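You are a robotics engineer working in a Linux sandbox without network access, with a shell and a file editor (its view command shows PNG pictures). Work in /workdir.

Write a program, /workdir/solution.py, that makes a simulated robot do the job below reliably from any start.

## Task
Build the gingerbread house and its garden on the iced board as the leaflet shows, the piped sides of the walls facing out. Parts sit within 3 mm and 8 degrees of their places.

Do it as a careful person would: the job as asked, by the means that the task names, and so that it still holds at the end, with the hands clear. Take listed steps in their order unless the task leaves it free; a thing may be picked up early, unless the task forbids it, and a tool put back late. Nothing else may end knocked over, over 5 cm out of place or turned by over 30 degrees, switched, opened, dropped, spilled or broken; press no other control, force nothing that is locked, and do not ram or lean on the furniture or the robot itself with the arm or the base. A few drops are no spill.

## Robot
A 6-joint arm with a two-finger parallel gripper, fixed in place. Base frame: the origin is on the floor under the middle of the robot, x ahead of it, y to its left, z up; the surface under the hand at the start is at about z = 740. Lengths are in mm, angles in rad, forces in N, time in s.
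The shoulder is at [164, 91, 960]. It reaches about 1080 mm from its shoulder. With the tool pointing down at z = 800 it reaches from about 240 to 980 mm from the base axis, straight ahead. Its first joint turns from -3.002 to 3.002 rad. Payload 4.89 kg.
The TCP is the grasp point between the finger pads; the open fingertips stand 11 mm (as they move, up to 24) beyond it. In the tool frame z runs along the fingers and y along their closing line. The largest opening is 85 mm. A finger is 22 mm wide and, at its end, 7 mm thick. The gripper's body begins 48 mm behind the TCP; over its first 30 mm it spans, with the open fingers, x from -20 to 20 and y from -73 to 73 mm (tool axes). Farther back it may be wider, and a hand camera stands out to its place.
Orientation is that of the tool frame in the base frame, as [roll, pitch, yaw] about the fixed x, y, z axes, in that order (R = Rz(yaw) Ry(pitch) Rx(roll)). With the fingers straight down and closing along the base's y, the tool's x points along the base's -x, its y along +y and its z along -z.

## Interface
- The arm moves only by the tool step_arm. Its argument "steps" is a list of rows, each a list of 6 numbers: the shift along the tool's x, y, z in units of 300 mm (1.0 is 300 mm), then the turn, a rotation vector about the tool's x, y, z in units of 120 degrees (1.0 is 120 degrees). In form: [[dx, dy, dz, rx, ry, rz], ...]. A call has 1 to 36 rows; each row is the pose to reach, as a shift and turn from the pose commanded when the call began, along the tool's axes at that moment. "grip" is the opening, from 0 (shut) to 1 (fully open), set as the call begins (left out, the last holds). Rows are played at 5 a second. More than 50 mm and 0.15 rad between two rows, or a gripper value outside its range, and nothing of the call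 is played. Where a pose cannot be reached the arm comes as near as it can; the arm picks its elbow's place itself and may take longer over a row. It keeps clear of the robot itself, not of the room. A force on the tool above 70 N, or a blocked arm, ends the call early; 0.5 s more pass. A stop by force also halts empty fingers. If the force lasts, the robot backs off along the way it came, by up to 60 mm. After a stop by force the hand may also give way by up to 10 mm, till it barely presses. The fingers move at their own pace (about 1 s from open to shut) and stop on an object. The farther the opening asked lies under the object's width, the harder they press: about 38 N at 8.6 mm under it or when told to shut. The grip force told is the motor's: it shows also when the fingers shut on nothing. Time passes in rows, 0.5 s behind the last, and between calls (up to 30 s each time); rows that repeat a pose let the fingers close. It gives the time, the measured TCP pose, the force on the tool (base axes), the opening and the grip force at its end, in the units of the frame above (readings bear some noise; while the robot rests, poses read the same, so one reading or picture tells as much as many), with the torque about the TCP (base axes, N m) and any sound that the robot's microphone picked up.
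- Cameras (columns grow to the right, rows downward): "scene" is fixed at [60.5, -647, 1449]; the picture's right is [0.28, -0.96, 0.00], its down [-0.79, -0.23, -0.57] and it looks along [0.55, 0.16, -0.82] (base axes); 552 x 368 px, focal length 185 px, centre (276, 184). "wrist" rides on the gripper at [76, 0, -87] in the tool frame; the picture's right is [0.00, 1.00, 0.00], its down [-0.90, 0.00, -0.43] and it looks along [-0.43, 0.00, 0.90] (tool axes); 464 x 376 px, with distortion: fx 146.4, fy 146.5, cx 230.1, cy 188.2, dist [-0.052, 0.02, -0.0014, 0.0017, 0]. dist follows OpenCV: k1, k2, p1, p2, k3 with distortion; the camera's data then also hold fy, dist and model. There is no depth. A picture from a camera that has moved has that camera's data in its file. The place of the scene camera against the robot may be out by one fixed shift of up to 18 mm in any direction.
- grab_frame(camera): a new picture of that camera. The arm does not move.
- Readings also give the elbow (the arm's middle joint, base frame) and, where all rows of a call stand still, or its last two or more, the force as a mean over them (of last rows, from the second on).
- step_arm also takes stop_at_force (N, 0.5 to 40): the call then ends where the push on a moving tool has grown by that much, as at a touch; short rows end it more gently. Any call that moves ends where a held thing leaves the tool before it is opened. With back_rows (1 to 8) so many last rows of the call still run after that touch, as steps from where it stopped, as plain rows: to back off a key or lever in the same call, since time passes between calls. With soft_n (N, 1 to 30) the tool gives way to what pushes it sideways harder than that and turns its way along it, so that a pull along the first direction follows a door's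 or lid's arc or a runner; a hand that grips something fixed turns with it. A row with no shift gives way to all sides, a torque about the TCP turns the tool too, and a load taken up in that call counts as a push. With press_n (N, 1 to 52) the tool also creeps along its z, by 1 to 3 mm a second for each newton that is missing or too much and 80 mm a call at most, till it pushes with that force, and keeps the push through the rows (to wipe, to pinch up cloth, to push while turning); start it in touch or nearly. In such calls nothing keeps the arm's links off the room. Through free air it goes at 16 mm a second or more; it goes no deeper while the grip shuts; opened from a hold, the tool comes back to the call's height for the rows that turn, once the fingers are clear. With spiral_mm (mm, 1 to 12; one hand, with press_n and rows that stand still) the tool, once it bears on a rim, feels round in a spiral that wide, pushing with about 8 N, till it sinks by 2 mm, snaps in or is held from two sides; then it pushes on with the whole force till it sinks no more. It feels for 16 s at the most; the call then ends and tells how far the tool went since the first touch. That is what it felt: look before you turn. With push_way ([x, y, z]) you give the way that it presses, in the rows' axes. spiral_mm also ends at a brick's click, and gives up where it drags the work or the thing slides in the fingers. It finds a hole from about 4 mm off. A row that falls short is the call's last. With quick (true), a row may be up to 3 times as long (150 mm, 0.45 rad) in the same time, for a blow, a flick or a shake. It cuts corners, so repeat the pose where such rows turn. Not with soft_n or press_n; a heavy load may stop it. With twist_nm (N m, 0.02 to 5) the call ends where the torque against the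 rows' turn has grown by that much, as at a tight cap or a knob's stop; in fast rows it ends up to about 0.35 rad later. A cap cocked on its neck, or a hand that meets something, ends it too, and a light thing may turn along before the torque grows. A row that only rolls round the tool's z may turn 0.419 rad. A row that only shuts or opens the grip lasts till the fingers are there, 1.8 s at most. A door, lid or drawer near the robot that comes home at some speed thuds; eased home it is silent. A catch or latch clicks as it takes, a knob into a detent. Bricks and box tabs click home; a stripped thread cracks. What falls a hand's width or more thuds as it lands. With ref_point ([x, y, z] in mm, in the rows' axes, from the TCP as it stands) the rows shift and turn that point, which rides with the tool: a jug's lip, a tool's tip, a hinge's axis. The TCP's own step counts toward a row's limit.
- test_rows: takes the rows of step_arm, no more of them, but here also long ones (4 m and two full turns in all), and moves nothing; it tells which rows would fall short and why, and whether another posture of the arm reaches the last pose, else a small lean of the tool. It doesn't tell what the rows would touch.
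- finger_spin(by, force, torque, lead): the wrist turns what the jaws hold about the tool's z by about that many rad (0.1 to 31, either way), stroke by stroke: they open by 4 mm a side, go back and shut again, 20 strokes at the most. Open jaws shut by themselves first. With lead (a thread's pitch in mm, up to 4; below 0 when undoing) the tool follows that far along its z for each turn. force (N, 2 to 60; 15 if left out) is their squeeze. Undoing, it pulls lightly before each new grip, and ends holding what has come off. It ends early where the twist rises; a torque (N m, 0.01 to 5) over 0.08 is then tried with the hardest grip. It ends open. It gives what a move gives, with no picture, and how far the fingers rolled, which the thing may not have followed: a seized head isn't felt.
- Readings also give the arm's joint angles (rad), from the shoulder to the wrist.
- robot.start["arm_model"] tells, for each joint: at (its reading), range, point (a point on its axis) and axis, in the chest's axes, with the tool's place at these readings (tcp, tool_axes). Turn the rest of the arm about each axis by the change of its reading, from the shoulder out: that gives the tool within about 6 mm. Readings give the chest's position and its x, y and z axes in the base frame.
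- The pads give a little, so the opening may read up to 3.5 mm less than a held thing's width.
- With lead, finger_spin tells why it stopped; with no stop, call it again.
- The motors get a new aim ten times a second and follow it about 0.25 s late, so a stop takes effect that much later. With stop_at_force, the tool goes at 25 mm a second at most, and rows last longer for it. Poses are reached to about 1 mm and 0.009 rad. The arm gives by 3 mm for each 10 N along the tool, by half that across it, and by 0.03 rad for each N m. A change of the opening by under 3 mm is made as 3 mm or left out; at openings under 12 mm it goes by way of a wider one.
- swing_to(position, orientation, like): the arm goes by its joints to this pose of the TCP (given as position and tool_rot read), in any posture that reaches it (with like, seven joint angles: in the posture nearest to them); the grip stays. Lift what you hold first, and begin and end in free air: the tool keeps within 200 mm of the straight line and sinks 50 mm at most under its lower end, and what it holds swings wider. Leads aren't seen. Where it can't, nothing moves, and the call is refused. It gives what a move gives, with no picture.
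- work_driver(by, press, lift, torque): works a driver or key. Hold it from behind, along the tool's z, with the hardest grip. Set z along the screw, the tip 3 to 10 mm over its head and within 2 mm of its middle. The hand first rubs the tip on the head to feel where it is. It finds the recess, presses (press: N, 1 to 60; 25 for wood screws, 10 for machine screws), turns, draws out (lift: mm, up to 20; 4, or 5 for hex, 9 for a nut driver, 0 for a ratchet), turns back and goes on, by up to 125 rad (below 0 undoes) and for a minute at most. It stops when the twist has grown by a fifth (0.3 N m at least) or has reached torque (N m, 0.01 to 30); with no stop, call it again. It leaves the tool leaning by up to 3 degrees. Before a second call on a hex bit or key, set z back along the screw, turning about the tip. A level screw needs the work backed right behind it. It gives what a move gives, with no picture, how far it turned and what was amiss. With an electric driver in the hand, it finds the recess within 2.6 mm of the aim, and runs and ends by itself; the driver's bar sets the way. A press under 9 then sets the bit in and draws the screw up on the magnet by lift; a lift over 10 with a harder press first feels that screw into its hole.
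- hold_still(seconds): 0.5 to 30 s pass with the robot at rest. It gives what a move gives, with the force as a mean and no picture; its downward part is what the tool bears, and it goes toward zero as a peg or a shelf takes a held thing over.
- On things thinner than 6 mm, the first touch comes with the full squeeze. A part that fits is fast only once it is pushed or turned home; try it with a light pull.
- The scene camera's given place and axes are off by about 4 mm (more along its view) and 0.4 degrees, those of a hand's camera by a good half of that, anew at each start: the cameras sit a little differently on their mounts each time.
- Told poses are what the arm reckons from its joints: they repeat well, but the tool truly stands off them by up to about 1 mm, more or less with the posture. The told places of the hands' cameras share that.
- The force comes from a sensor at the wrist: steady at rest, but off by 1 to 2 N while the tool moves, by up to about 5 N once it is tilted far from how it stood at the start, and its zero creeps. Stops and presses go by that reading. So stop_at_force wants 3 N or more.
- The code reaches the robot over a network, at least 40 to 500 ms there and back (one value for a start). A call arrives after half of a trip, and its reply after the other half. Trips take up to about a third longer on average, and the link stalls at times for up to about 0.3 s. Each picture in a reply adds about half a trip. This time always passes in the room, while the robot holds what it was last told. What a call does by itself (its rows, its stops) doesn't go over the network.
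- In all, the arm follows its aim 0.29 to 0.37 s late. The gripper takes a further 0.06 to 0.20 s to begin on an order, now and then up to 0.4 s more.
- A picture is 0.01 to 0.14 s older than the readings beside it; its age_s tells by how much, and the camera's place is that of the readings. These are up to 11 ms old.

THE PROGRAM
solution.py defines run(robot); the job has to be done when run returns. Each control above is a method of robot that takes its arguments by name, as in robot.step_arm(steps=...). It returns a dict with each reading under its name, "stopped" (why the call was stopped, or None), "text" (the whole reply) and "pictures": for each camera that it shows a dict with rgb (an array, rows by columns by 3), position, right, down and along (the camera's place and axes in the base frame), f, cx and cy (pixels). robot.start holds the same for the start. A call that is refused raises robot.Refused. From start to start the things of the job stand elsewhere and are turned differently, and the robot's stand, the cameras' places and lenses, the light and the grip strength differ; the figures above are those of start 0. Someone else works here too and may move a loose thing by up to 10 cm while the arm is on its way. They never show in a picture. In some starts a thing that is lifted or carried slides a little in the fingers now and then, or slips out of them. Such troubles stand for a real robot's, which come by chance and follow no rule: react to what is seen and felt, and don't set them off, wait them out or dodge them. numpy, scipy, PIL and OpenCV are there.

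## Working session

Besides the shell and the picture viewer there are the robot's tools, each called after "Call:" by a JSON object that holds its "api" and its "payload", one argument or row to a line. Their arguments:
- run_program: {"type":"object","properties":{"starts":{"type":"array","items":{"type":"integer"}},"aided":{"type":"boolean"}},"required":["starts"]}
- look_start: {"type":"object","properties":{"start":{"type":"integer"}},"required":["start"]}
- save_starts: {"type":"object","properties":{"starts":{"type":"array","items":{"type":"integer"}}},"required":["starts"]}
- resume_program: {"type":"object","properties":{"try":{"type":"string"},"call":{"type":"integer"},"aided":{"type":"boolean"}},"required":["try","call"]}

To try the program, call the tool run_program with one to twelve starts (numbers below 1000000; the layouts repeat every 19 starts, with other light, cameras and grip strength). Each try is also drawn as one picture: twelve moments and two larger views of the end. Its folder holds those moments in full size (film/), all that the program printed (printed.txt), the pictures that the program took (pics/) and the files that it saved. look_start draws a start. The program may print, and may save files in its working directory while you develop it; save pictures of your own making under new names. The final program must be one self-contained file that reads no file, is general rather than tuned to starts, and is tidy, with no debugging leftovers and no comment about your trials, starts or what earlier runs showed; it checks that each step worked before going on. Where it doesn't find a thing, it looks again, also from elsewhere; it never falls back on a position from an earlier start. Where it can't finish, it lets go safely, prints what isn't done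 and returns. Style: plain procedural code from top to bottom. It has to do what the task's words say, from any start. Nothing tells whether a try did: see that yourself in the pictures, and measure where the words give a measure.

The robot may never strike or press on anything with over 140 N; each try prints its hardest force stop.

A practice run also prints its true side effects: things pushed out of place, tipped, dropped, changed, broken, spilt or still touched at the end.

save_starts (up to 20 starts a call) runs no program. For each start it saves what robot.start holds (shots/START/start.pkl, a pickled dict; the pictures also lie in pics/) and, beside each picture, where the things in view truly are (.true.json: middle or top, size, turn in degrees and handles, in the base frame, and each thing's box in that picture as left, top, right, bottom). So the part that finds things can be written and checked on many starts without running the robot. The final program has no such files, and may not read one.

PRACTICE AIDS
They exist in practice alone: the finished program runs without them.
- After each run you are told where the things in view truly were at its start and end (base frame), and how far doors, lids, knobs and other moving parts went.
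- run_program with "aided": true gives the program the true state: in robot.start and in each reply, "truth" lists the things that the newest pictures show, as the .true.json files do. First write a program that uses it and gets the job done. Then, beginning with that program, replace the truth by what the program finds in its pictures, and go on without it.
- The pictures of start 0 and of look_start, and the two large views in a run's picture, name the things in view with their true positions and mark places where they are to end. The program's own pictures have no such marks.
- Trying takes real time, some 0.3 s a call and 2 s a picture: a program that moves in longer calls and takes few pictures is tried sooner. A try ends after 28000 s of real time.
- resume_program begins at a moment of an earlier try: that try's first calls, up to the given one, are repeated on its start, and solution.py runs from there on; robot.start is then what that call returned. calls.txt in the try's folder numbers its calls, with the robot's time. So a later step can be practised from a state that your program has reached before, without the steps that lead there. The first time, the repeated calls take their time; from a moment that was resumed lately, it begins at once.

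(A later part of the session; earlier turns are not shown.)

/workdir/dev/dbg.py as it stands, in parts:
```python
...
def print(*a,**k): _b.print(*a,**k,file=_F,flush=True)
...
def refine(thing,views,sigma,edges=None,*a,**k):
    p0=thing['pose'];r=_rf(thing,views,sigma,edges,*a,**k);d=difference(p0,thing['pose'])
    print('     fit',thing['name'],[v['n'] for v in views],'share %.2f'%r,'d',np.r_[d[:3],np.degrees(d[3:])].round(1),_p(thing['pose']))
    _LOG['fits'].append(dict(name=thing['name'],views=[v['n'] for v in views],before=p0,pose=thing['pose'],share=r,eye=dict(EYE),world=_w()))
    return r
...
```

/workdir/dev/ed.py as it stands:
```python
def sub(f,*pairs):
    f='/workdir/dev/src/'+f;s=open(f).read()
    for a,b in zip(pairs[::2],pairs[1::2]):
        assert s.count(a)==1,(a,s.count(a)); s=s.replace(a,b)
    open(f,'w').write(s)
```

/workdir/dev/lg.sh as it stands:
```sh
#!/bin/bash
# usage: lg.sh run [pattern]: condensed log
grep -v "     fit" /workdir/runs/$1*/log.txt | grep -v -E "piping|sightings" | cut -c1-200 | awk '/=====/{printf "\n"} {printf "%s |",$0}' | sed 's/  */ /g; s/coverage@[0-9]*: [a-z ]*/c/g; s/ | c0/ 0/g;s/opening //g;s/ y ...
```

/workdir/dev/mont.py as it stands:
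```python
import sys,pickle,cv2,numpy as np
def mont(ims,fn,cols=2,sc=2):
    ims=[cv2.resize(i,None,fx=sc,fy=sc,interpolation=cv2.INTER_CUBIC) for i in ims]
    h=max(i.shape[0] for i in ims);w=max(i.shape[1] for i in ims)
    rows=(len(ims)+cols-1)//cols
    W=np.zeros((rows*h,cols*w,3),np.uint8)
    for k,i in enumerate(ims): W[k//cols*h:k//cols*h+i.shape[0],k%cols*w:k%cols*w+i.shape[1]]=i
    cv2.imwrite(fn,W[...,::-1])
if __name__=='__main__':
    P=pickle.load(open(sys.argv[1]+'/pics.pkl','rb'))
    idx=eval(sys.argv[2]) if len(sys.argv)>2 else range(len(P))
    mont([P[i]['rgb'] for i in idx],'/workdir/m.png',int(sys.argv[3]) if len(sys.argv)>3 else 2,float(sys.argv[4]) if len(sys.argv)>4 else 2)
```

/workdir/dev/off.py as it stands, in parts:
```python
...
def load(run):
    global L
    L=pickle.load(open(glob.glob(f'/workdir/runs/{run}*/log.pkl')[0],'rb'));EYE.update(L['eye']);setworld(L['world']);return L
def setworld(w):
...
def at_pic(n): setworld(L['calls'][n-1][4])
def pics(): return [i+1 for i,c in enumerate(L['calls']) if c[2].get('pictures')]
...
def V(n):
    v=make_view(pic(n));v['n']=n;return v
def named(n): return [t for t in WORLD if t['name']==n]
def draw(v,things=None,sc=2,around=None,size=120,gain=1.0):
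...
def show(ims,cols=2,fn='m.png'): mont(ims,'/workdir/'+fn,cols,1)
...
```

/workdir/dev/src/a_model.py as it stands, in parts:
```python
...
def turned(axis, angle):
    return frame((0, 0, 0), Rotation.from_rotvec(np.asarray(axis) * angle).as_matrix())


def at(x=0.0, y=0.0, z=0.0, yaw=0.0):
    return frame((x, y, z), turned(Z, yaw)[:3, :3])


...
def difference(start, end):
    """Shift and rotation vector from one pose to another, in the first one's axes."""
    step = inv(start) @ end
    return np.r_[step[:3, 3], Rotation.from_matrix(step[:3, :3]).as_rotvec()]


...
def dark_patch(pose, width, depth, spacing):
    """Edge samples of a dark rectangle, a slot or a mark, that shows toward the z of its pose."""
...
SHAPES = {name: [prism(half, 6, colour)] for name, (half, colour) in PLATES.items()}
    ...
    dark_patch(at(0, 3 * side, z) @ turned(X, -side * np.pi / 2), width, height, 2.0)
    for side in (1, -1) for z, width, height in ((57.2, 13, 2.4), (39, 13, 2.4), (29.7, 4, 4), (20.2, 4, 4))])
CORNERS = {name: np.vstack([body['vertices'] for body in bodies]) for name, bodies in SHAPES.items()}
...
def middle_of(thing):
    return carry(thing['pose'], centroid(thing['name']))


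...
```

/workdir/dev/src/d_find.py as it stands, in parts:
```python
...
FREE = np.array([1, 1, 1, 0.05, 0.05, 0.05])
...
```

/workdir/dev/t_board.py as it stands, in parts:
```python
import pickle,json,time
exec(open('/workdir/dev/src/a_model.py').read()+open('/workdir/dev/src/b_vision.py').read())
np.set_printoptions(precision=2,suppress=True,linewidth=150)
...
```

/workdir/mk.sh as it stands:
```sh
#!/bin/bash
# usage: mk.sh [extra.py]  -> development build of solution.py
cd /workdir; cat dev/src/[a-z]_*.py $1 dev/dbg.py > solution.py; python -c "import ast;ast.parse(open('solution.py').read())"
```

Call:
{"api": "resume_program", "payload": {
  "try": "022_start238",
  "call": 374
}}

```text
start 238: the program ran to its end; ended at 785 s after 4 calls; force stops 0; side effects: gh roof1 broken; picture: runs/032_start238/film.png
truly, at the start (base frame, mm): iced board middle [618.0, -501.0, 750.0], turned 129.0 degrees; biscuit door middle [658.0, -249.0, 769.0], turned -134.0 degrees; ridge biscuit middle [218.0, -630.0, 762.0], turned -129.0 degrees; biscuit chimney middle [750.0, -57.0, 771.0], turned 59.0 degrees; iced snowman middle [354.0, -540.0, 775.0], turned -129.0 degrees; biscuit wall middle [806.0, -176.0, 777.0], turned -134.0 degrees; doorway gable middle [845.0, -221.0, 789.0], turned -134.0 degrees; roof biscuit middle [646.0, -49.0, 764.0], turned -114.0 degrees; forked tree half middle [752.0, -318.0, 779.0], turned -134.0 degrees; pointed tree half middle [708.0, -277.0, 784.0], turned -134.0 degrees; biscuit fence middle [773.0, -130.0, 763.0], turned -134.0 degrees; biscuit wall middle [300.0, -696.0, 777.0], turned -129.0 degrees; window gable middle [350.0, -729.0, 789.0], turned -129.0 degrees; roof biscuit middle [145.0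, -576.0, 764.0], turned -117.0 degrees; forked tree half middle [435.0, -624.0, 779.0], turned -129.0 degrees; pointed tree half middle [388.0, -586.0, 784.0], turned -129.0 degrees
truly, at the end (base frame, mm): iced board middle [618.0, -501.0, 750.0], turned 129.0 degrees; biscuit door middle [616.0, -477.0, 775.0], turned -141.0 degrees; ridge biscuit middle [218.0, -630.0, 762.0], turned -129.0 degrees; iced snowman middle [571.0, -394.0, 781.0], turned -51.0 degrees; biscuit wall middle [603.0, -562.0, 783.0], turned 39.0 degrees; doorway gable middle [609.0, -507.0, 805.0], turned 129.0 degrees; roof biscuit middle [646.0, -49.0, 764.0], turned -114.0 degrees; forked tree half middle [640.0, -624.0, 785.0], turned 129.0 degrees; pointed tree half middle [639.0, -623.0, 800.0], turned -141.0 degrees; gingerbread man middle [704.0, -202.0, 778.0], turned -134.0 degrees; biscuit wall middle [555.0, -502.0, 783.0], turned -141.0 degrees; window gable middle [548.0, -557.0, 805.0], turned -52.0 degrees; roof biscuit middle [603.0, -563.0, 834.0], turned -141.0 degrees; forked tree half middle [502.0, -452.0, 785.0], turned -52.0 degrees; pointed tree half middle [502.0, -452.0, 800.0], turned -141.0 degrees; gingerbread man middle [314.0, -591.0, 778.0], turned -129.0 degrees
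 | confirm True (np.float64(1.9130509346652567), np.float64(0.0249167740122529))
calls 4 real 7 cpu 1
```

```bash
cd /workdir && cat runs/032*/log.txt && python - <<'E'
exec(open('/workdir/dev/off.py').read())
load('032_start238');t=named('snowman')[0]
ims=[]
for n in pics():
    v=V(n);ims+=[draw(v,[],5,middle_of(t),100),draw(v,[t],5,middle_of(t),100)]
show(ims,4)
b=named('board')[0];print(difference(b['pose']@at(112,-30,10),t['pose']))
E
```

```text
     fit board [2, 4] share 0.92 d [ 0.8  0.6  0.  -0.  -0.  -0.1] (616.6,-500.0,740.0 yaw 128.5 tilt 0.0)
     fit snowman [2, 4] share 0.65 d [ 0.4  1.5  1.7  1.4  0.1 -0. ] (568.9,-394.2,751.7 yaw 128.5 tilt 1.4)
  coverage@4: snowman 1.00 
confirm True (np.float64(1.9130509346652567), np.float64(0.0249167740122529))
EVENTS 
[ 0.4   1.46  1.74  0.02  0.   -0.  ]
```

View /workdir/m.png

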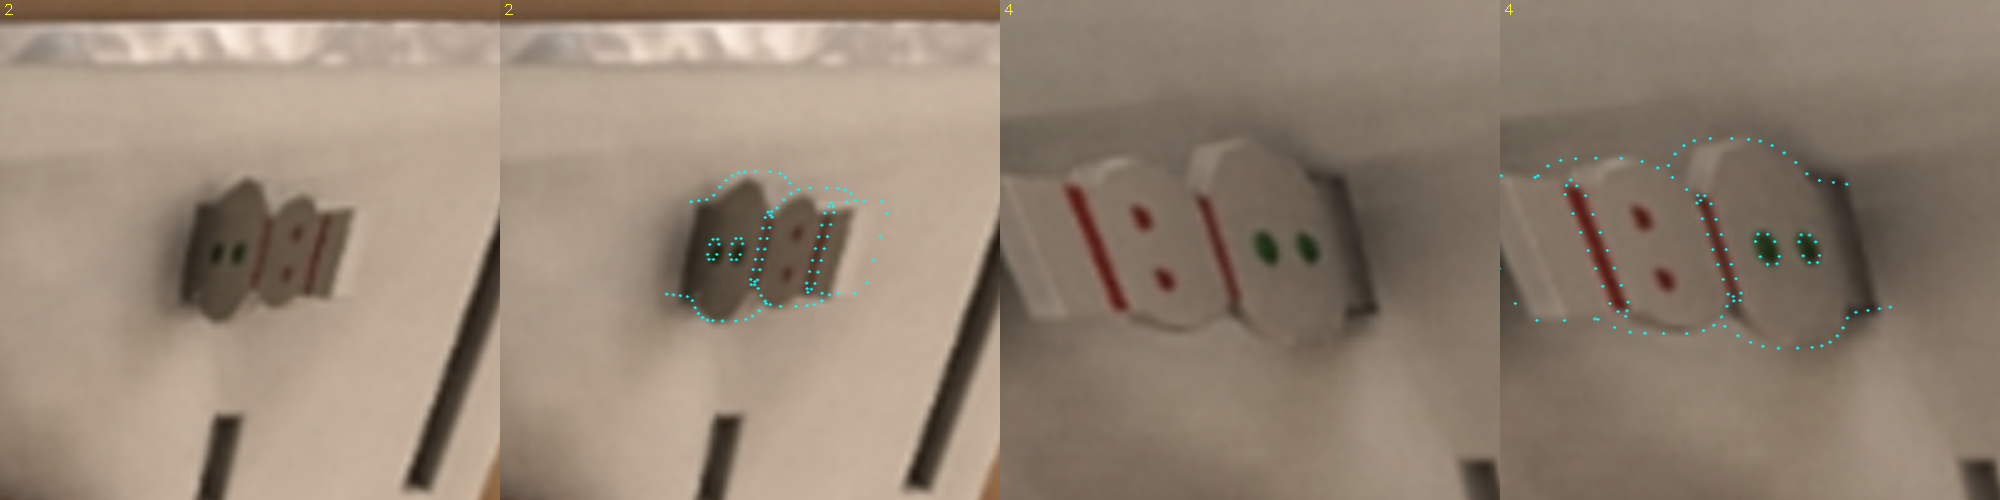

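```bash
cd /workdir && cat > dev/t_snow.py <<'E'
exec(open('dev/off.py').read())
base=SHAPES['snowman'][0]['edges']
def mk(d,dz=0): return np.vstack([base]+[dark_patch(at(0,(3+d)*side,z+dz)@turned(X,-side*np.pi/2),w,h,2.0) for side in (1,-1) for z,w,h in ((57.2,13,2.4),(39,13,2.4),(29.7,4,4),(20.2,4,4))])
for r in ['032_start238','021_start209','022_start233','022_start238','022_start239','022_start244']:
    load(r)
    fs=[f for f in L['fits'] if f['name']=='snowman' and any(e[0]=='snowman' and e[2]=='board' for e in f['world'])]
    for f in fs[:1]:
        setworld(f['world']);b=named('board')[0];t=named('snowman')[0];goal=b['pose']@at(112,-30,10);vs=[V(n) for n in f['views']]
        out=[]
        for d,dz in ((0,0),(.5,0),(1,0),(1,1),(0,1.7),(1.3,0)):
            t['pose']=goal;s=refine(t,vs,FREE*(1.5,1.5,1.5,.6,.3,.4),mk(d,dz));out.append('%.2f %s'%(s,difference(goal,t['pose'])[:3].round(1)))
        print(r,' | '.join(out))
E
python dev/t_snow.py
```

```text
032_start238 0.65 [0.4 1.5 1.7] | 0.69 [0.4 1.6 2.4] | 0.27 [-0.7 -1.3  1.5] | 0.65 [0.5 1.8 2.1] | 0.67 [0.4 1.4 0.1] | 0.29 [-0.4 -1.5  1.6]
021_start209 0.50 [ 0.  -0.3  0.4] | 0.46 [ 0.  -0.1  1.7] | 0.43 [0.  0.  2.9] | 0.44 [ 0.  -0.2  2.1] | 0.48 [ 0.  -0.2 -1.1] | 0.43 [0.  0.  3.6]
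022_start233 0.36 [ 0.  -0.2  1.2] | 0.39 [0.  0.1 2.4] | 0.41 [0.  0.1 3.7] | 0.40 [0.  0.  2.7] | 0.36 [ 0.  -0.2 -0.1] | 0.41 [0.  0.1 4.5]
022_start238 0.21 [-0.   0.5  3.4] | 0.17 [ 0.  -0.3  2.2] | 0.05 [-0.  -0.4  1.1] | 0.14 [-0.  -0.6  2.6] | 0.23 [0.  0.7 3.1] | 0.05 [ 0.  -0.1  0.7]
022_start239 0.29 [ 0.  -0.4  0.6] | 0.29 [ 0.  -0.4  1.8] | 0.27 [ 0.  -0.1  3. ] | 0.25 [ 0.  -0.1  2.2] | 0.30 [ 0.  -0.5 -0.8] | 0.28 [0.  0.1 3.7]
022_start244 0.34 [-0.  -0.8  2.6] | 0.23 [-0.   0.4 -1. ] | 0.28 [-0.   1.  -1.3] | 0.25 [-0.   0.8 -1.4] | 0.33 [ 0.  -1.1  1.4] | 0.35 [-0.   1.  -1.1]
```

```bash
cd /workdir && python - <<'E'
exec(open('dev/ed.py').read())
sub('a_model.py','((57.2, 13, 2.4), (39, 13, 2.4), (29.7, 4, 4), (20.2, 4, 4))','((58.6, 13, 2.4), (40.4, 13, 2.4), (31.1, 4, 4), (21.6, 4, 4))')
E
./mk.sh
```

```text
(no output)
```

Call:
{"api": "run_program", "payload": {
  "starts": [247,249,251,253,254,256,257,260]
}}

```text
start 247: the program ran to its end; ended at 1145 s after 490 calls; force stops 0; side effects: none; picture: runs/033_start247/film.png
truly, at the start (base frame, mm): iced board middle [433.0, -540.0, 750.0], turned -135.0 degrees; biscuit door middle [557.0, -359.0, 769.0], turned -135.0 degrees; ridge biscuit middle [94.0, -732.0, 762.0], turned -135.0 degrees; biscuit chimney middle [513.0, -218.0, 771.0], turned -63.0 degrees; iced snowman middle [239.0, -656.0, 775.0], turned -135.0 degrees; biscuit wall middle [706.0, -289.0, 777.0], turned -135.0 degrees; doorway gable middle [745.0, -335.0, 789.0], turned -135.0 degrees; roof biscuit middle [620.0, -137.0, 764.0], turned -4.0 degrees; forked tree half middle [649.0, -430.0, 779.0], turned -135.0 degrees; pointed tree half middle [607.0, -388.0, 784.0], turned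 -135.0 degrees; gingerbread man middle [603.0, -313.0, 778.0], turned -135.0 degrees; biscuit fence middle [674.0, -243.0, 763.0], turned -135.0 degrees; pink lollipop middle [445.0, -310.0, 746.0], turned -118.0 degrees; biscuit wall middle [169.0, -805.0, 777.0], turned -135.0 degrees; window gable middle [215.0, -844.0, 789.0], turned -135.0 degrees; roof biscuit middle [49.0, -653.0, 764.0], turned 24.0 degrees
truly, at the end (base frame, mm): iced board middle [499.0, -610.0, 750.0], turned -135.0 degrees; biscuit door middle [476.0, -613.0, 775.0], turned 135.0 degrees; ridge biscuit middle [534.0, -645.0, 851.0], turned -45.0 degrees; biscuit chimney middle [534.0, -645.0, 872.0], turned -135.0 degrees; iced snowman middle [399.0, -669.0, 781.0], turned -135.0 degrees; biscuit wall middle [561.0, -617.0, 783.0], turned 135.0 degrees; doorway gable middle [507.0, -617.0, 805.0], turned -135.0 degrees; roof biscuit middle [562.0, -619.0, 836.0], turned -45.0 degrees; forked tree half middle [620.0, -573.0, 785.0], turned -135.0 degrees; pointed tree half middle [620.0, -573.0, 800.0], turned 135.0 degrees; gingerbread man middle [521.0, -525.0, 784.0], turned -134.0 degrees; biscuit fence middle [496.0, -472.0, 769.0], turned -135.0 degrees; pink lollipop middle [409.0, -557.0, 775.0], turned -74.0 degrees; biscuit wall middle [508.0, -672.0, 783.0], turned -45.0 degrees; window gable middle [564.0, -674.0, 805.0], turned 45.0 degrees; roof biscuit middle [508.0, -671.0, 836.0], turned -45.0 degrees
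rebase nospiral-wall rebase str | The house and its garden are built.
calls 490 real 1693 cpu 126

start 249: the program ran to its end; ended at 1871 s after 747 calls; force stops 0; side effects: none; picture: runs/033_start249/film.png
truly, at the start (base frame, mm): iced board middle [474.0, -582.0, 750.0], turned -136.0 degrees; biscuit door middle [636.0, -392.0, 769.0], turned -137.0 degrees; ridge biscuit middle [133.0, -789.0, 762.0], turned -132.0 degrees; biscuit chimney middle [591.0, -367.0, 771.0], turned 118.0 degrees; iced snowman middle [274.0, -708.0, 775.0], turned -132.0 degrees; biscuit wall middle [787.0, -326.0, 777.0], turned -137.0 degrees; doorway gable middle [824.0, -374.0, 789.0], turned -137.0 degrees; roof biscuit middle [665.0, -267.0, 764.0], turned -109.0 degrees; forked tree half middle [726.0, -466.0, 779.0], turned -137.0 degrees; pointed tree half middle [685.0, -422.0, 784.0], turned -137.0 degrees; gingerbread man middle [684.0, -347.0, 778.0], turned -137.0 degrees; biscuit fence middle [757.0, -279.0, 763.0], turned -137.0 degrees; pink lollipop middle [776.0, -81.0, 746.0], turned -121.0 degrees; biscuit wall middle [211.0, -860.0, 777.0], turned -132.0 degrees; window gable middle [259.0, -896.0, 789.0], turned -132.0 degrees; roof biscuit middle [90.0, -751.0, 764.0], turned -132.0 degrees
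truly, at the end (base frame, mm): iced board middle [474.0, -582.0, 750.0], turned -136.0 degrees; biscuit door middle [451.0, -585.0, 775.0], turned 134.0 degrees; ridge biscuit middle [508.0, -618.0, 851.0], turned -47.0 degrees; biscuit chimney middle [508.0, -619.0, 872.0], turned 43.0 degrees; iced snowman middle [329.0, -660.0, 763.0], turned -135.0 degrees; biscuit wall middle [536.0, -592.0, 783.0], turned 134.0 degrees; doorway gable middle [481.0, -589.0, 805.0], turned -136.0 degrees; roof biscuit middle [482.0, -645.0, 836.0], turned 133.0 degrees; forked tree half middle [596.0, -549.0, 785.0], turned -137.0 degrees; pointed tree half middle [596.0, -549.0, 800.0], turned -47.0 degrees; gingerbread man middle [497.0, -497.0, 784.0], turned -136.0 degrees; biscuit fence middle [474.0, -444.0, 769.0], turned -136.0 degrees; pink lollipop middle [424.0, -492.0, 775.0], turned 82.0 degrees; biscuit wall middle [481.0, -644.0, 783.0], turned -46.0 degrees; window gable middle [536.0, -647.0, 805.0], turned 44.0 degrees; roof biscuit middle [536.0, -593.0, 836.0], turned -47.0 degrees
DROP-poin seek-poin det-poin det-poin DROP-snow seek-snow-NONE FAIL-snow seek-snow-NONE FAIL-snow seek-snow-NONE FAIL-snow | Not in place: snowman
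calls 747 real 3207 cpu 495

start 251: the program ran to its end; ended at 1065 s after 478 calls; force stops 0; side effects: none; picture: runs/033_start251/film.png
truly, at the start (base frame, mm): iced board middle [457.0, -425.0, 750.0], turned -133.0 degrees; biscuit door middle [625.0, -209.0, 769.0], turned -133.0 degrees; ridge biscuit middle [128.0, -626.0, 762.0], turned -133.0 degrees; biscuit chimney middle [536.0, -157.0, 771.0], turned 32.0 degrees; iced snowman middle [271.0, -548.0, 775.0], turned -133.0 degrees; biscuit wall middle [771.0, -133.0, 777.0], turned -133.0 degrees; doorway gable middle [811.0, -177.0, 789.0], turned -133.0 degrees; roof biscuit middle [624.0, -52.0, 764.0], turned 97.0 degrees; forked tree half middle [720.0, -276.0, 779.0], turned -133.0 degrees; pointed tree half middle [676.0, -236.0, 784.0], turned -133.0 degrees; gingerbread man middle [669.0, -162.0, 778.0], turned -133.0 degrees; biscuit fence middle [737.0, -88.0, 763.0], turned -133.0 degrees; pink lollipop middle [423.0, -192.0, 746.0], turned -58.0 degrees; biscuit wall middle [204.0, -698.0, 777.0], turned -133.0 degrees; window gable middle [251.0, -736.0, 789.0], turned -133.0 degrees; roof biscuit middle [72.0, -560.0, 764.0], turned 68.0 degrees
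truly, at the end (base frame, mm): iced board middle [457.0, -425.0, 750.0], turned -133.0 degrees; ridge biscuit middle [494.0, -459.0, 851.0], turned -43.0 degrees; biscuit chimney middle [493.0, -459.0, 872.0], turned 46.0 degrees; iced snowman middle [358.0, -486.0, 781.0], turned -133.0 degrees; doorway gable middle [464.0, -432.0, 805.0], turned -133.0 degrees; roof biscuit middle [519.0, -432.0, 836.0], turned 137.0 degrees; forked tree half middle [576.0, -386.0, 785.0], turned -134.0 degrees; pointed tree half middle [577.0, -386.0, 800.0], turned 136.0 degrees; gingerbread man middle [476.0, -340.0, 784.0], turned -134.0 degrees; biscuit fence middle [450.0, -287.0, 769.0], turned -133.0 degrees; pink lollipop middle [366.0, -373.0, 775.0], turned -17.0 degrees; window gable middle [523.0, -487.0, 805.0], turned 47.0 degrees; roof biscuit middle [468.0, -487.0, 836.0], turned 137.0 degrees; forked tree half middle [426.0, -546.0, 785.0], turned -134.0 degrees; pointed tree half middle [426.0, -546.0, 800.0], turned -44.0 degrees; gingerbread man middle [382.0, -439.0, 784.0], turned -134.0 degrees
DROP-ridg seek-ridg str str | The house and its garden are built.
calls 478 real 1593 cpu 105

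start 253: the program ran to its end; ended at 1045 s after 555 calls; force stops 0; side effects: none; picture: runs/033_start253/film.png
truly, at the start (base frame, mm): iced board middle [469.0, -363.0, 750.0], turned -135.0 degrees; biscuit door middle [639.0, -161.0, 769.0], turned -126.0 degrees; ridge biscuit middle [120.0, -563.0, 762.0], turned -133.0 degrees; biscuit chimney middle [855.0, -179.0, 751.0], turned 152.0 degrees; iced snowman middle [262.0, -482.0, 775.0], turned -133.0 degrees; biscuit wall middle [775.0, -68.0, 777.0], turned -126.0 degrees; doorway gable middle [820.0, -107.0, 789.0], turned -126.0 degrees; roof biscuit middle [641.0, 45.0, 764.0], turned 1.0 degrees; forked tree half middle [741.0, -216.0, 779.0], turned -126.0 degrees; pointed tree half middle [693.0, -181.0, 784.0], turned -126.0 degrees; gingerbread man middle [677.0, -108.0, 778.0], turned -126.0 degrees; biscuit fence middle [736.0, -27.0, 763.0], turned -126.0 degrees; pink lollipop middle [546.0, -21.0, 746.0], turned -46.0 degrees; biscuit wall middle [198.0, -634.0, 777.0], turned -133.0 degrees; window gable middle [245.0, -671.0, 789.0], turned -133.0 degrees; roof biscuit middle [78.0, -524.0, 764.0], turned -133.0 degrees
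truly, at the end (base frame, mm): iced board middle [469.0, -363.0, 750.0], turned -135.0 degrees; ridge biscuit middle [504.0, -398.0, 851.0], turned -45.0 degrees; biscuit chimney middle [505.0, -399.0, 872.0], turned -135.0 degrees; iced snowman middle [368.0, -420.0, 781.0], turned -135.0 degrees; doorway gable middle [476.0, -370.0, 805.0], turned -135.0 degrees; roof biscuit middle [530.0, -372.0, 836.0], turned -45.0 degrees; forked tree half middle [589.0, -327.0, 785.0], turned -135.0 degrees; pointed tree half middle [589.0, -328.0, 800.0], turned 135.0 degrees; gingerbread man middle [490.0, -278.0, 784.0], turned -135.0 degrees; biscuit fence middle [465.0, -225.0, 769.0], turned -135.0 degrees; pink lollipop middle [417.0, -274.0, 775.0], turned -22.0 degrees; window gable middle [532.0, -427.0, 805.0], turned 45.0 degrees; roof biscuit middle [478.0, -425.0, 836.0], turned -45.0 degrees; forked tree half middle [433.0, -483.0, 785.0], turned -135.0 degrees; pointed tree half middle [433.0, -484.0, 800.0], turned -45.0 degrees; gingerbread man middle [394.0, -374.0, 784.0], turned -135.0 degrees
det-chim unconf-loll seek-loll det-loll miss-loll det-loll DROP-loll seek-loll det-loll DROP-loll seek-loll det-loll DROP-loll seek-loll det-loll | The house and its garden are built.
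calls 555 real 1614 cpu 154

start 254: the program ran to its end; ended at 1703 s after 778 calls; force stops 0; side effects: none; picture: runs/033_start254/film.png
truly, at the start (base frame, mm): iced board middle [443.0, -522.0, 750.0], turned 138.0 degrees; biscuit door middle [510.0, -304.0, 769.0], turned -142.0 degrees; ridge biscuit middle [88.0, -727.0, 762.0], turned -131.0 degrees; biscuit chimney middle [619.0, -91.0, 771.0], turned -3.0 degrees; iced snowman middle [228.0, -644.0, 775.0], turned -131.0 degrees; biscuit wall middle [666.0, -251.0, 777.0], turned -142.0 degrees; doorway gable middle [699.0, -302.0, 789.0], turned -142.0 degrees; roof biscuit middle [520.0, -144.0, 764.0], turned -75.0 degrees; forked tree half middle [593.0, -385.0, 779.0], turned -142.0 degrees; pointed tree half middle [556.0, -338.0, 784.0], turned -142.0 degrees; gingerbread man middle [561.0, -264.0, 778.0], turned -142.0 degrees; biscuit fence middle [640.0, -202.0, 763.0], turned -142.0 degrees; pink lollipop middle [454.0, -208.0, 769.0], turned -142.0 degrees; biscuit wall middle [167.0, -797.0, 777.0], turned -131.0 degrees; window gable middle [215.0, -833.0, 789.0], turned -131.0 degrees; roof biscuit middle [-5.0, -666.0, 761.0], turned -129.0 degrees
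truly, at the end (base frame, mm): iced board middle [443.0, -522.0, 750.0], turned 138.0 degrees; ridge biscuit middle [409.0, -559.0, 851.0], turned -132.0 degrees; biscuit chimney middle [410.0, -559.0, 872.0], turned -42.0 degrees; iced snowman middle [379.0, -425.0, 781.0], turned -42.0 degrees; biscuit wall middle [438.0, -584.0, 783.0], turned 49.0 degrees; doorway gable middle [436.0, -529.0, 805.0], turned 138.0 degrees; roof biscuit middle [438.0, -584.0, 836.0], turned -132.0 degrees; forked tree half middle [485.0, -639.0, 785.0], turned 138.0 degrees; pointed tree half middle [484.0, -640.0, 800.0], turned -132.0 degrees; gingerbread man middle [411.0, -461.0, 762.0], turned 138.0 degrees; biscuit fence middle [438.0, -383.0, 769.0], turned 138.0 degrees; pink lollipop middle [490.0, -429.0, 775.0], turned -113.0 degrees; biscuit wall middle [381.0, -534.0, 783.0], turned -132.0 degrees; window gable middle [383.0, -589.0, 805.0], turned -41.0 degrees; roof biscuit middle [382.0, -533.0, 836.0], turned -132.0 degrees; forked tree half middle [321.0, -493.0, 785.0], turned -42.0 degrees
DROP-poin seek-poin det-poin det-poin det-poin det-poin DROP-man seek-man NOPLAN-man NOPLAN-man FAIL-man NOPLAN-man NOPLAN-man FAIL-man DROP-loll seek-loll det-loll str str NOPLAN-man NOPLAN-man FAIL-man NOPLAN-man NOPLAN-man FAIL-man NOPLAN-man NOPLAN-man FAIL-man NOPLAN-man NOPLAN-man FAIL-man | Not in place: man, man
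calls 778 real 2526 cpu 358

start 256: the program ran to its end; ended at 1065 s after 473 calls; force stops 0; side effects: none; picture: runs/033_start256/film.png
truly, at the start (base frame, mm): iced board middle [599.0, -533.0, 750.0], turned -50.0 degrees; biscuit door middle [669.0, -328.0, 769.0], turned -137.0 degrees; ridge biscuit middle [229.0, -710.0, 762.0], turned -131.0 degrees; biscuit chimney middle [737.0, -228.0, 771.0], turned -145.0 degrees; iced snowman middle [369.0, -626.0, 775.0], turned -131.0 degrees; biscuit wall middle [820.0, -263.0, 777.0], turned -137.0 degrees; doorway gable middle [857.0, -310.0, 789.0], turned -137.0 degrees; roof biscuit middle [783.0, -108.0, 764.0], turned 94.0 degrees; forked tree half middle [758.0, -402.0, 779.0], turned -137.0 degrees; pointed tree half middle [718.0, -358.0, 784.0], turned -137.0 degrees; gingerbread man middle [717.0, -284.0, 778.0], turned -137.0 degrees; biscuit fence middle [790.0, -216.0, 763.0], turned -137.0 degrees; pink lollipop middle [605.0, -237.0, 769.0], turned -137.0 degrees; biscuit wall middle [308.0, -779.0, 777.0], turned -131.0 degrees; window gable middle [356.0, -815.0, 789.0], turned -131.0 degrees; roof biscuit middle [186.0, -671.0, 764.0], turned -131.0 degrees
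truly, at the end (base frame, mm): iced board middle [599.0, -533.0, 750.0], turned -50.0 degrees; biscuit door middle [601.0, -556.0, 775.0], turned -140.0 degrees; ridge biscuit middle [635.0, -499.0, 852.0], turned -140.0 degrees; biscuit chimney middle [635.0, -500.0, 873.0], turned 130.0 degrees; iced snowman middle [649.0, -637.0, 781.0], turned -50.0 degrees; biscuit wall middle [661.0, -529.0, 783.0], turned 40.0 degrees; doorway gable middle [606.0, -526.0, 805.0], turned -49.0 degrees; roof biscuit middle [660.0, -528.0, 836.0], turned 41.0 degrees; forked tree half middle [716.0, -577.0, 785.0], turned 131.0 degrees; pointed tree half middle [716.0, -577.0, 800.0], turned -140.0 degrees; gingerbread man middle [516.0, -504.0, 784.0], turned 131.0 degrees; biscuit fence middle [461.0, -525.0, 769.0], turned 130.0 degrees; pink lollipop middle [506.0, -578.0, 775.0], turned -157.0 degrees; window gable middle [667.0, -473.0, 805.0], turned 131.0 degrees; roof biscuit middle [612.0, -471.0, 836.0], turned -139.0 degrees; forked tree half middle [573.0, -410.0, 785.0], turned -50.0 degrees
det-loll | The house and its garden are built.
calls 473 real 1581 cpu 123

start 257: the program ran to its end; ended at 1127 s after 541 calls; force stops 0; side effects: none; picture: runs/033_start257/film.png
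truly, at the start (base frame, mm): iced board middle [618.0, -501.0, 750.0], turned 129.0 degrees; biscuit door middle [658.0, -249.0, 769.0], turned -134.0 degrees; ridge biscuit middle [218.0, -630.0, 762.0], turned -129.0 degrees; biscuit chimney middle [750.0, -57.0, 771.0], turned 59.0 degrees; iced snowman middle [354.0, -540.0, 775.0], turned -129.0 degrees; biscuit wall middle [806.0, -176.0, 777.0], turned -134.0 degrees; doorway gable middle [845.0, -221.0, 789.0], turned -134.0 degrees; roof biscuit middle [646.0, -49.0, 764.0], turned -114.0 degrees; forked tree half middle [752.0, -318.0, 779.0], turned -134.0 degrees; pointed tree half middle [708.0, -277.0, 784.0], turned -134.0 degrees; gingerbread man middle [704.0, -202.0, 778.0], turned -134.0 degrees; biscuit fence middle [773.0, -130.0, 763.0], turned -134.0 degrees; pink lollipop middle [529.0, -162.0, 746.0], turned 152.0 degrees; biscuit wall middle [300.0, -696.0, 777.0], turned -129.0 degrees; window gable middle [350.0, -729.0, 789.0], turned -129.0 degrees; roof biscuit middle [145.0, -576.0, 764.0], turned -117.0 degrees
truly, at the end (base frame, mm): iced board middle [618.0, -501.0, 750.0], turned 129.0 degrees; ridge biscuit middle [579.0, -532.0, 851.0], turned -141.0 degrees; biscuit chimney middle [580.0, -532.0, 872.0], turned -51.0 degrees; iced snowman middle [571.0, -395.0, 781.0], turned -51.0 degrees; doorway gable middle [610.0, -506.0, 805.0], turned 129.0 degrees; roof biscuit middle [603.0, -560.0, 836.0], turned -141.0 degrees; forked tree half middle [641.0, -623.0, 785.0], turned 129.0 degrees; pointed tree half middle [641.0, -624.0, 800.0], turned -141.0 degrees; gingerbread man middle [614.0, -424.0, 784.0], turned 129.0 degrees; biscuit fence middle [637.0, -364.0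, 769.0], turned 129.0 degrees; pink lollipop middle [712.0, -458.0, 775.0], turned -77.0 degrees; window gable middle [549.0, -557.0, 805.0], turned -51.0 degrees; roof biscuit middle [556.0, -502.0, 836.0], turned -141.0 degrees; forked tree half middle [503.0, -453.0, 785.0], turned -51.0 degrees; pointed tree half middle [503.0, -453.0, 800.0], turned -141.0 degrees; gingerbread man middle [700.0, -531.0, 784.0], turned -51.0 degrees
miss-chim miss-chim str det-loll str str amiss[18] | The house and its garden are built.
calls 541 real 1735 cpu 162

start 260: the program ran to its end; ended at 1029 s after 526 calls; force stops 0; side effects: none; picture: runs/033_start260/film.png
truly, at the start (base frame, mm): iced board middle [469.0, -433.0, 750.0], turned -135.0 degrees; biscuit door middle [596.0, -240.0, 769.0], turned -131.0 degrees; ridge biscuit middle [125.0, -610.0, 762.0], turned -135.0 degrees; biscuit chimney middle [725.0, -390.0, 750.0], turned 179.0 degrees; iced snowman middle [269.0, -535.0, 775.0], turned -135.0 degrees; biscuit wall middle [739.0, -159.0, 777.0], turned -131.0 degrees; doorway gable middle [781.0, -202.0, 789.0], turned -131.0 degrees; roof biscuit middle [565.0, -155.0, 764.0], turned 49.0 degrees; forked tree half middle [693.0, -304.0, 779.0], turned -131.0 degrees; pointed tree half middle [647.0, -265.0, 784.0], turned -131.0 degrees; gingerbread man middle [639.0, -191.0, 778.0], turned -131.0 degrees; biscuit fence middle [704.0, -115.0, 763.0], turned -131.0 degrees; biscuit wall middle [199.0, -684.0, 777.0], turned -135.0 degrees; window gable middle [245.0, -723.0, 789.0], turned -135.0 degrees; roof biscuit middle [83.0, -569.0, 764.0], turned -135.0 degrees; forked tree half middle [340.0, -627.0, 779.0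], turned -135.0 degrees
truly, at the end (base frame, mm): iced board middle [469.0, -433.0, 750.0], turned -135.0 degrees; biscuit door middle [446.0, -437.0, 775.0], turned 135.0 degrees; ridge biscuit middle [504.0, -468.0, 851.0], turned -45.0 degrees; biscuit chimney middle [504.0, -468.0, 872.0], turned -135.0 degrees; iced snowman middle [368.0, -491.0, 781.0], turned -135.0 degrees; biscuit wall middle [531.0, -441.0, 783.0], turned 135.0 degrees; doorway gable middle [475.0, -440.0, 805.0], turned -135.0 degrees; roof biscuit middle [478.0, -495.0, 836.0], turned -45.0 degrees; forked tree half middle [589.0, -397.0, 785.0], turned -135.0 degrees; pointed tree half middle [588.0, -397.0, 800.0], turned 135.0 degrees; gingerbread man middle [490.0, -348.0, 784.0], turned -135.0 degrees; biscuit fence middle [465.0, -295.0, 769.0], turned -135.0 degrees; pink lollipop middle [416.0, -344.0, 775.0], turned -157.0 degrees; biscuit wall middle [477.0, -495.0, 783.0], turned -45.0 degrees; window gable middle [532.0, -496.0, 805.0], turned 45.0 degrees; roof biscuit middle [530.0, -441.0, 836.0], turned -45.0 degrees
det-chim DROP-loll seek-loll str det-loll DROP-loll seek-loll str | The house and its garden are built.
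calls 526 real 1630 cpu 123
```

```bash
cd /workdir && ls runs/033_start249 runs/033_start249/film; dev/lg.sh 033_start249 "snow|poin" 1500; echo; dev/lg.sh 033_start254 "man" 900 | head -4
```

```text
runs/033_start249:
calls.txt
film
film.png
log.pkl
log.txt
pics
printed.txt
solution.py

runs/033_start249/film:
00_0s.png
01_49s.png
02_124s.png
03_194s.png
04_280s.png
05_396s.png
06_615s.png
07_864s.png
08_1166s.png
09_1367s.png
10_1614s.png
11_1871s.png
===== pointed tree 264 0.93 | plan@268 cost 5.8 w 6 tool (304.5,-756.5,830.9 47.9/179.8) -> (434.9,-700.9,846.9 133.4/180.0) goal (434.9,-700.9,760.0 -46.6/0.0) [60, 30] 0.99 | take@272: 5.6 force 19.9 | sink@278: 12.2 xy [0. 0.1] 0.84 | build@284: done [0.6 0.4] |
===== pointed tree 284 0.89 | plan@288 cost 6.0 w 6 tool (684.1,-422.7,830.9 -137.0/179.9) -> (595.9,-551.3,846.9 133.3/180.0) goal (595.9,-551.3,760.0 133.3/0.0) [60, 30] 0.76 | take@292: 5.3 force 19.5 | ! 294 stopped in row 5: the held thing left the tool; the commanded pose is [] | DROP-poin (666.7,-448.1,888.8 -155.0/179.8) 0.89 0.46 0.89 0.50 0.89 0.42 0.89 0.46 | examine@307: pointed tree (684.4,-423.2,757.0 42.5/90.0) None cpu 6 | seek@307: seek-poin cpu 7 | choose_plan@307: det-poin | plan@307 cost 10.6 w 47 tool (664.8,-401.9,776.9 132.5/180.0) -> (614.9,-295.5,776.9 102.5/180.0) goal (621.1,-323.8,757.0 12.5/90.0) [] 0.92 | take@311: 46.5 force 5.6 | sink@316: 0.1 xy [0.2 0.3] 0.87 0.39 0.87 0.41 0.87 0.37 0.87 0.43 | examine@326: pointed tree (620.6,-324.1,757.0 12.6/90.0) None cpu 7 | choose_plan@326: det-poin | plan@326 cost 13.6 w 35 tool (609.6,-274.6,779.4 -77.4/135.0) -> (771.4,-312.0,794.7 132.6/135.0) goal (786.6,-328.5,744.0 -137.4/0.0) [10.0] 0.87 | take@330: 34.4 force 5.6 | sink@340: 8.8 xy [0.6 0. ] | peck@350: ok [ 1.29 -0.82] | sink@351: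 -0.8 xy [ 1.6 -0.6] 0.82 0.42 0.71 0.38 0.85 0.41 0.84 0.36 | examine@361: pointed tree (787.6,-326.4,744.0 -136.6/0.5) blue rack cpu 5 | plan@361 cost 6.0 w 6 tool (788.1,-326.9,830.9 -136.6/179.5) -> (595.9,-551.3,846.9 133.3/180.0) goal (595.9,-551.3,760.0 133.3/0.0) [60, 30] 0.75 | take@365: 5.3 force 19.0 | sink@370: -0.3 xy [0.5 0.2] 0.81 | build@376: done [1.2 0.4] cpu 27 |
===== snowman 376 | c1.00 | plan@380 cost 1.8 w 6 tool (273.9,-708.3,796.4 47.7/179.8) -> (371.7,-637.2,802.4 43.6/180.0) goal (371.7,-637.2,750.0 -136.4/0.0) [10] | c1.00 | take@384: 5.6 force 20.0 | ! 386 stopped in row 7: the held thing left the tool; the commanded pose is [] | DROP-snow (370.5,-637.7,853.7 43.6/179.6) | c1.00 | c1.00 | c1.00 | c1.00 | c1.00 | c1.00 | c1.00 | c1.00 | c1.00 | c1.00 | c1.00 | c1.00 | examine@402: snowman None None cpu 34 | c1.00 | c1.00 | c1.00 | c1.00 | c1.00 | c1.00 | c1.00 | c1.00 | c1.00 | c1.00 | c1.00 | c1.00 | examine@420: snowman None None cpu 39 | c1.00 | c1.00 | c1.00 | c1.00 | c1.00 | c1.00 | c1.00 | c1.00 | c1.00 | c1.00 | examine@429: snowman None None cpu 21 | c1.00 | c1.00 | c1.00 | c1.00 | examine@446: snowman None None | c1.00 | c1.00 | c1.00 | c1.00 | c1.00 | c1.00 | c1.00 | c1.00 | c1.00 | c1.00 | c1.00 | c1.00 | examine@464: snowman None None cpu 39 | c1.00 | c1.00 | c1.00 | c1.00 | c1.00 | c1.00 | c1.00 | c1.00 | c1.00 | c1.00 | c1.00 | c1.00 | examine@474: snowman None None cpu 38 | seek@479: seek-snow-NONE cpu 182 | build@479: FAIL-snow cpu 182 |
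===== snowman 605 | c1.00 | c1.00 | c1.00 | c1.00 | c1.00 | c1.00 | c1.00 | c1.00 | c1.00 | c1.00 | c1.00 | c1.00 | examine@645: snowman None None cpu 27 | c1.00 | c1.00 | c1.00 | c1.00 | c1.00 | c1.00 | c1.00 | c1.00 | c1.00 | c1.00 | c1.00 | c1.00 | examine@654: snowman None None cpu 37 | seek@659: seek-snow-NONE cpu 68 | build@659: FAIL-snow cpu 68 0.60 0.62 0.61 0.62 0.71 0.71 0.71 0.81 0.93 0.53 | disturbed@667: none |
===== snowman 667 | c1.00 | c1.00 | c1.00 | c1.00 | c1.00 | c1.00 | c1.00 | c1.00 | c1.00 | c1.00 | c1.00 | c1.00 | examine@689: snowman None None cpu 39 | c1.00 | c1.00 | c1.00 | c1.00 | c1.00 | c1.00 | c1.00 | c1.00 | c1.00 | c1.00 | examine@698: snowman None None cpu 12 | c1.00 | c1.00 | c1.00 | c1.00 | c1.00 | c1.00 | c1.00 | c1.00 | c1.00 | c1.00 | c1.00 | c1.00 | examine@723: snowman None None cpu 25 | c1.00 | c1.00 | c1.00 | c1.00 | c1.00 | c1.00 | c1.00 | c1.00 | c1.00 | c1.00 | c1.00 | c1.00 | examine@734: snowman None None cpu 31 | seek@738: seek-snow-NONE cpu 113 | build@738: FAIL-snow cpu 113 0.62 0.69 0.62 0.62 0.70 0.71 0.72 0.81 0.97 0.53 | disturbed@746: none |Not in place: snowman |EVENTS DROP-poin seek-poin det-poin det-poin DROP-snow seek-snow-NONE FAIL-snow seek-snow-NONE FAIL-snow seek-snow-NONE FAIL-snow |

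===== pointed tree 307 0.88 | plan@311 cost 5.3 w 6 tool (556.0,-337.7,831.0 38.0/180.0) -> (485.1,-639.2,846.9 48.4/180.0) goal (485.1,-639.2,760.0 -131.6/0.0) [60, 30] 0.78 | take@315: 4.4 force 35.0 | ! 317 stopped in row 12: the held thing left the tool; the commanded pose is ['heard: thud'] | DROP-poin (499.8,-575.4,983.8 45.1/179.8) 0.86 0.43 0.86 0.44 0.86 0.45 0.86 0.45 | examine@330: pointed tree (521.7,-504.9,763.0 42.3/90.0) None cpu 7 | seek@330: seek-poin cpu 8 | choose_plan@330: det-poin | plan@330 cost 11.7 w 35 tool (554.6,-541.2,784.5 132.3/180.0) -> (539.3,-165.6,778.5 -171.8/180.0) goal (490.8,-172.6,757.0 98.2/90.0) [] 0.86 | take@334: 34.5 force 7.3 0.86 0.47 0.86 0.42 0.86 0.46 0.86 0.45 | examine@350: pointed tree (522.7,-506.2,763.0 -137.2/90.0) None cpu 7 | choose_plan@350: det-poin | plan@350 cost 12.0 w 35 tool (556.0,-542.2,784.5 132.8/180.0) -> (533.9,-158.7,
===== snowman 438 | c1.00 | plan@442 cost 1.9 w 6 tool (227.9,-643.8,796.5 48.6/179.8) -> (378.9,-424.4,802.4 138.4/180.0) goal (378.9,-424.4,750.0 -41.6/0.0) [10] | c1.00 | take@446: 4.4 force 34.9 | sink@451: -0.2 xy [ 0.1 -0.2] | c1.00 | build@457: done [0.9 1.5] |
===== man 457 0.67 | plan@461 cost 2.2 w 6 tool (561.0,-263.9,806.7 -141.8/179.9) -> (426.0,-445.8,812.7 138.4/180.0) goal (426.0,-445.8,750.0 138.4/0.0) [10] 0.44 | take@465: 4.0 force 35.4 | ! 467 stopped in row 16: the held thing left the tool; the commanded pose is [] | DROP-man (425.9,-446.2,859.4 138.4/179.8) 0.80 0.79 0.78 0.74 0.79 0.73 0.79 0.72 | examine@481: man (433.9,-435.5,763.0 137.9/90.0) None cpu 6 | seek@481: seek-man cpu 8 | choose_plan@481: NOPLAN-man 0.78 0.73 0.78 0.74 0.79 0.73 0.79 0.77 | examine@491: man (434.1,-435.3,763.0 -42.4/90.0) None cpu 7 | choose_plan@491: NOPLAN-man 0.74 0.71 0.76 0.74 0.78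 0.72 0.78 0.73 | examine@499: man (434.2,-435.4,763.0 137.7/90.0) None cpu 7 | build@499: FAIL-man cpu 25 |
===== man 499 0.79 0.75 0.79 0.75 0.78 0.73 0.78 0.73 | examine@508: man (433.9,-435.4,763.0 137.6/90.0) None cpu 7 | choose_plan@508: NOPLAN-man 0.78 0.74 0.78 0.71 0.78 0.74 0.78 0.74 | examine@516: man (434.0,-435.5,763.0 -42.5/90.0) None cpu 7 | choose_plan@516: NOPLAN-man 0.76 0.72 0.76 0.72 0.77 0.73 0.77 0.73 | examine@524: man (434.0,-435.3,763.0 -42.4/90.0) None cpu 7 | build@524: FAIL-man cpu 22 |
```

```bash
cd /workdir && python - <<'E'
exec(open('/workdir/dev/off.py').read())
load('033_start249');ps=[n for n in pics() if 386<n<403];print(ps)
at_pic(402);c=np.array([329,-660,763.])
ims=[draw(V(n),[],3,c,130) for n in ps[:6]]
load('033_start254');ps=[n for n in pics() if 467<n<482];print(ps)
at_pic(481);c=np.array([411,-461,762.])
ims+=[draw(V(n),named('man'),3,c,130) for n in ps[-2:]]
show(ims,4)
E
grep -n "sightings" runs/033_start249/log.txt | sed -n '/@38[0-9]\|@39\|@40/p' | cut -c1-250
```

```text
[389, 391, 393, 396, 399, 402]
[470, 472, 474, 476, 479, 481]
34:  sightings@39: lollipop ['(763.1,-73.1,750.1 yaw -127.5 tilt 151.8)'] 
44:  sightings@39: chimney ['(592.5,-367.0,772.9 yaw -69.3 tilt 6.8)'] 
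384:  sightings@391: snowman ['(972.7,-436.6,743.6 yaw -4.7 tilt 65.9)'] 
385:  sightings@396: snowman ['(1014.7,-421.7,747.5 yaw -54.4 tilt 57.8)', '(1023.8,-426.6,760.3 yaw 155.1 tilt 102.9)', '(1051.4,-454.6,768.3 yaw 137.3 tilt 113.7)', '(1034.1,-445.9,772.4 yaw 85.3 tilt 117.5)'] cpu 6
398:  sightings@402: snowman ['(956.6,-329.2,843.3 yaw 76.3 tilt 128.9)', '(1004.7,-411.7,769.8 yaw -8.5 tilt 99.8)', '(996.1,-373.1,803.2 yaw 23.1 tilt 85.2)', '(1017.0,-419.5,751.5 yaw 85.0 tilt 68.4)'] cpu 23
412:  sightings@406: snowman [] 
```

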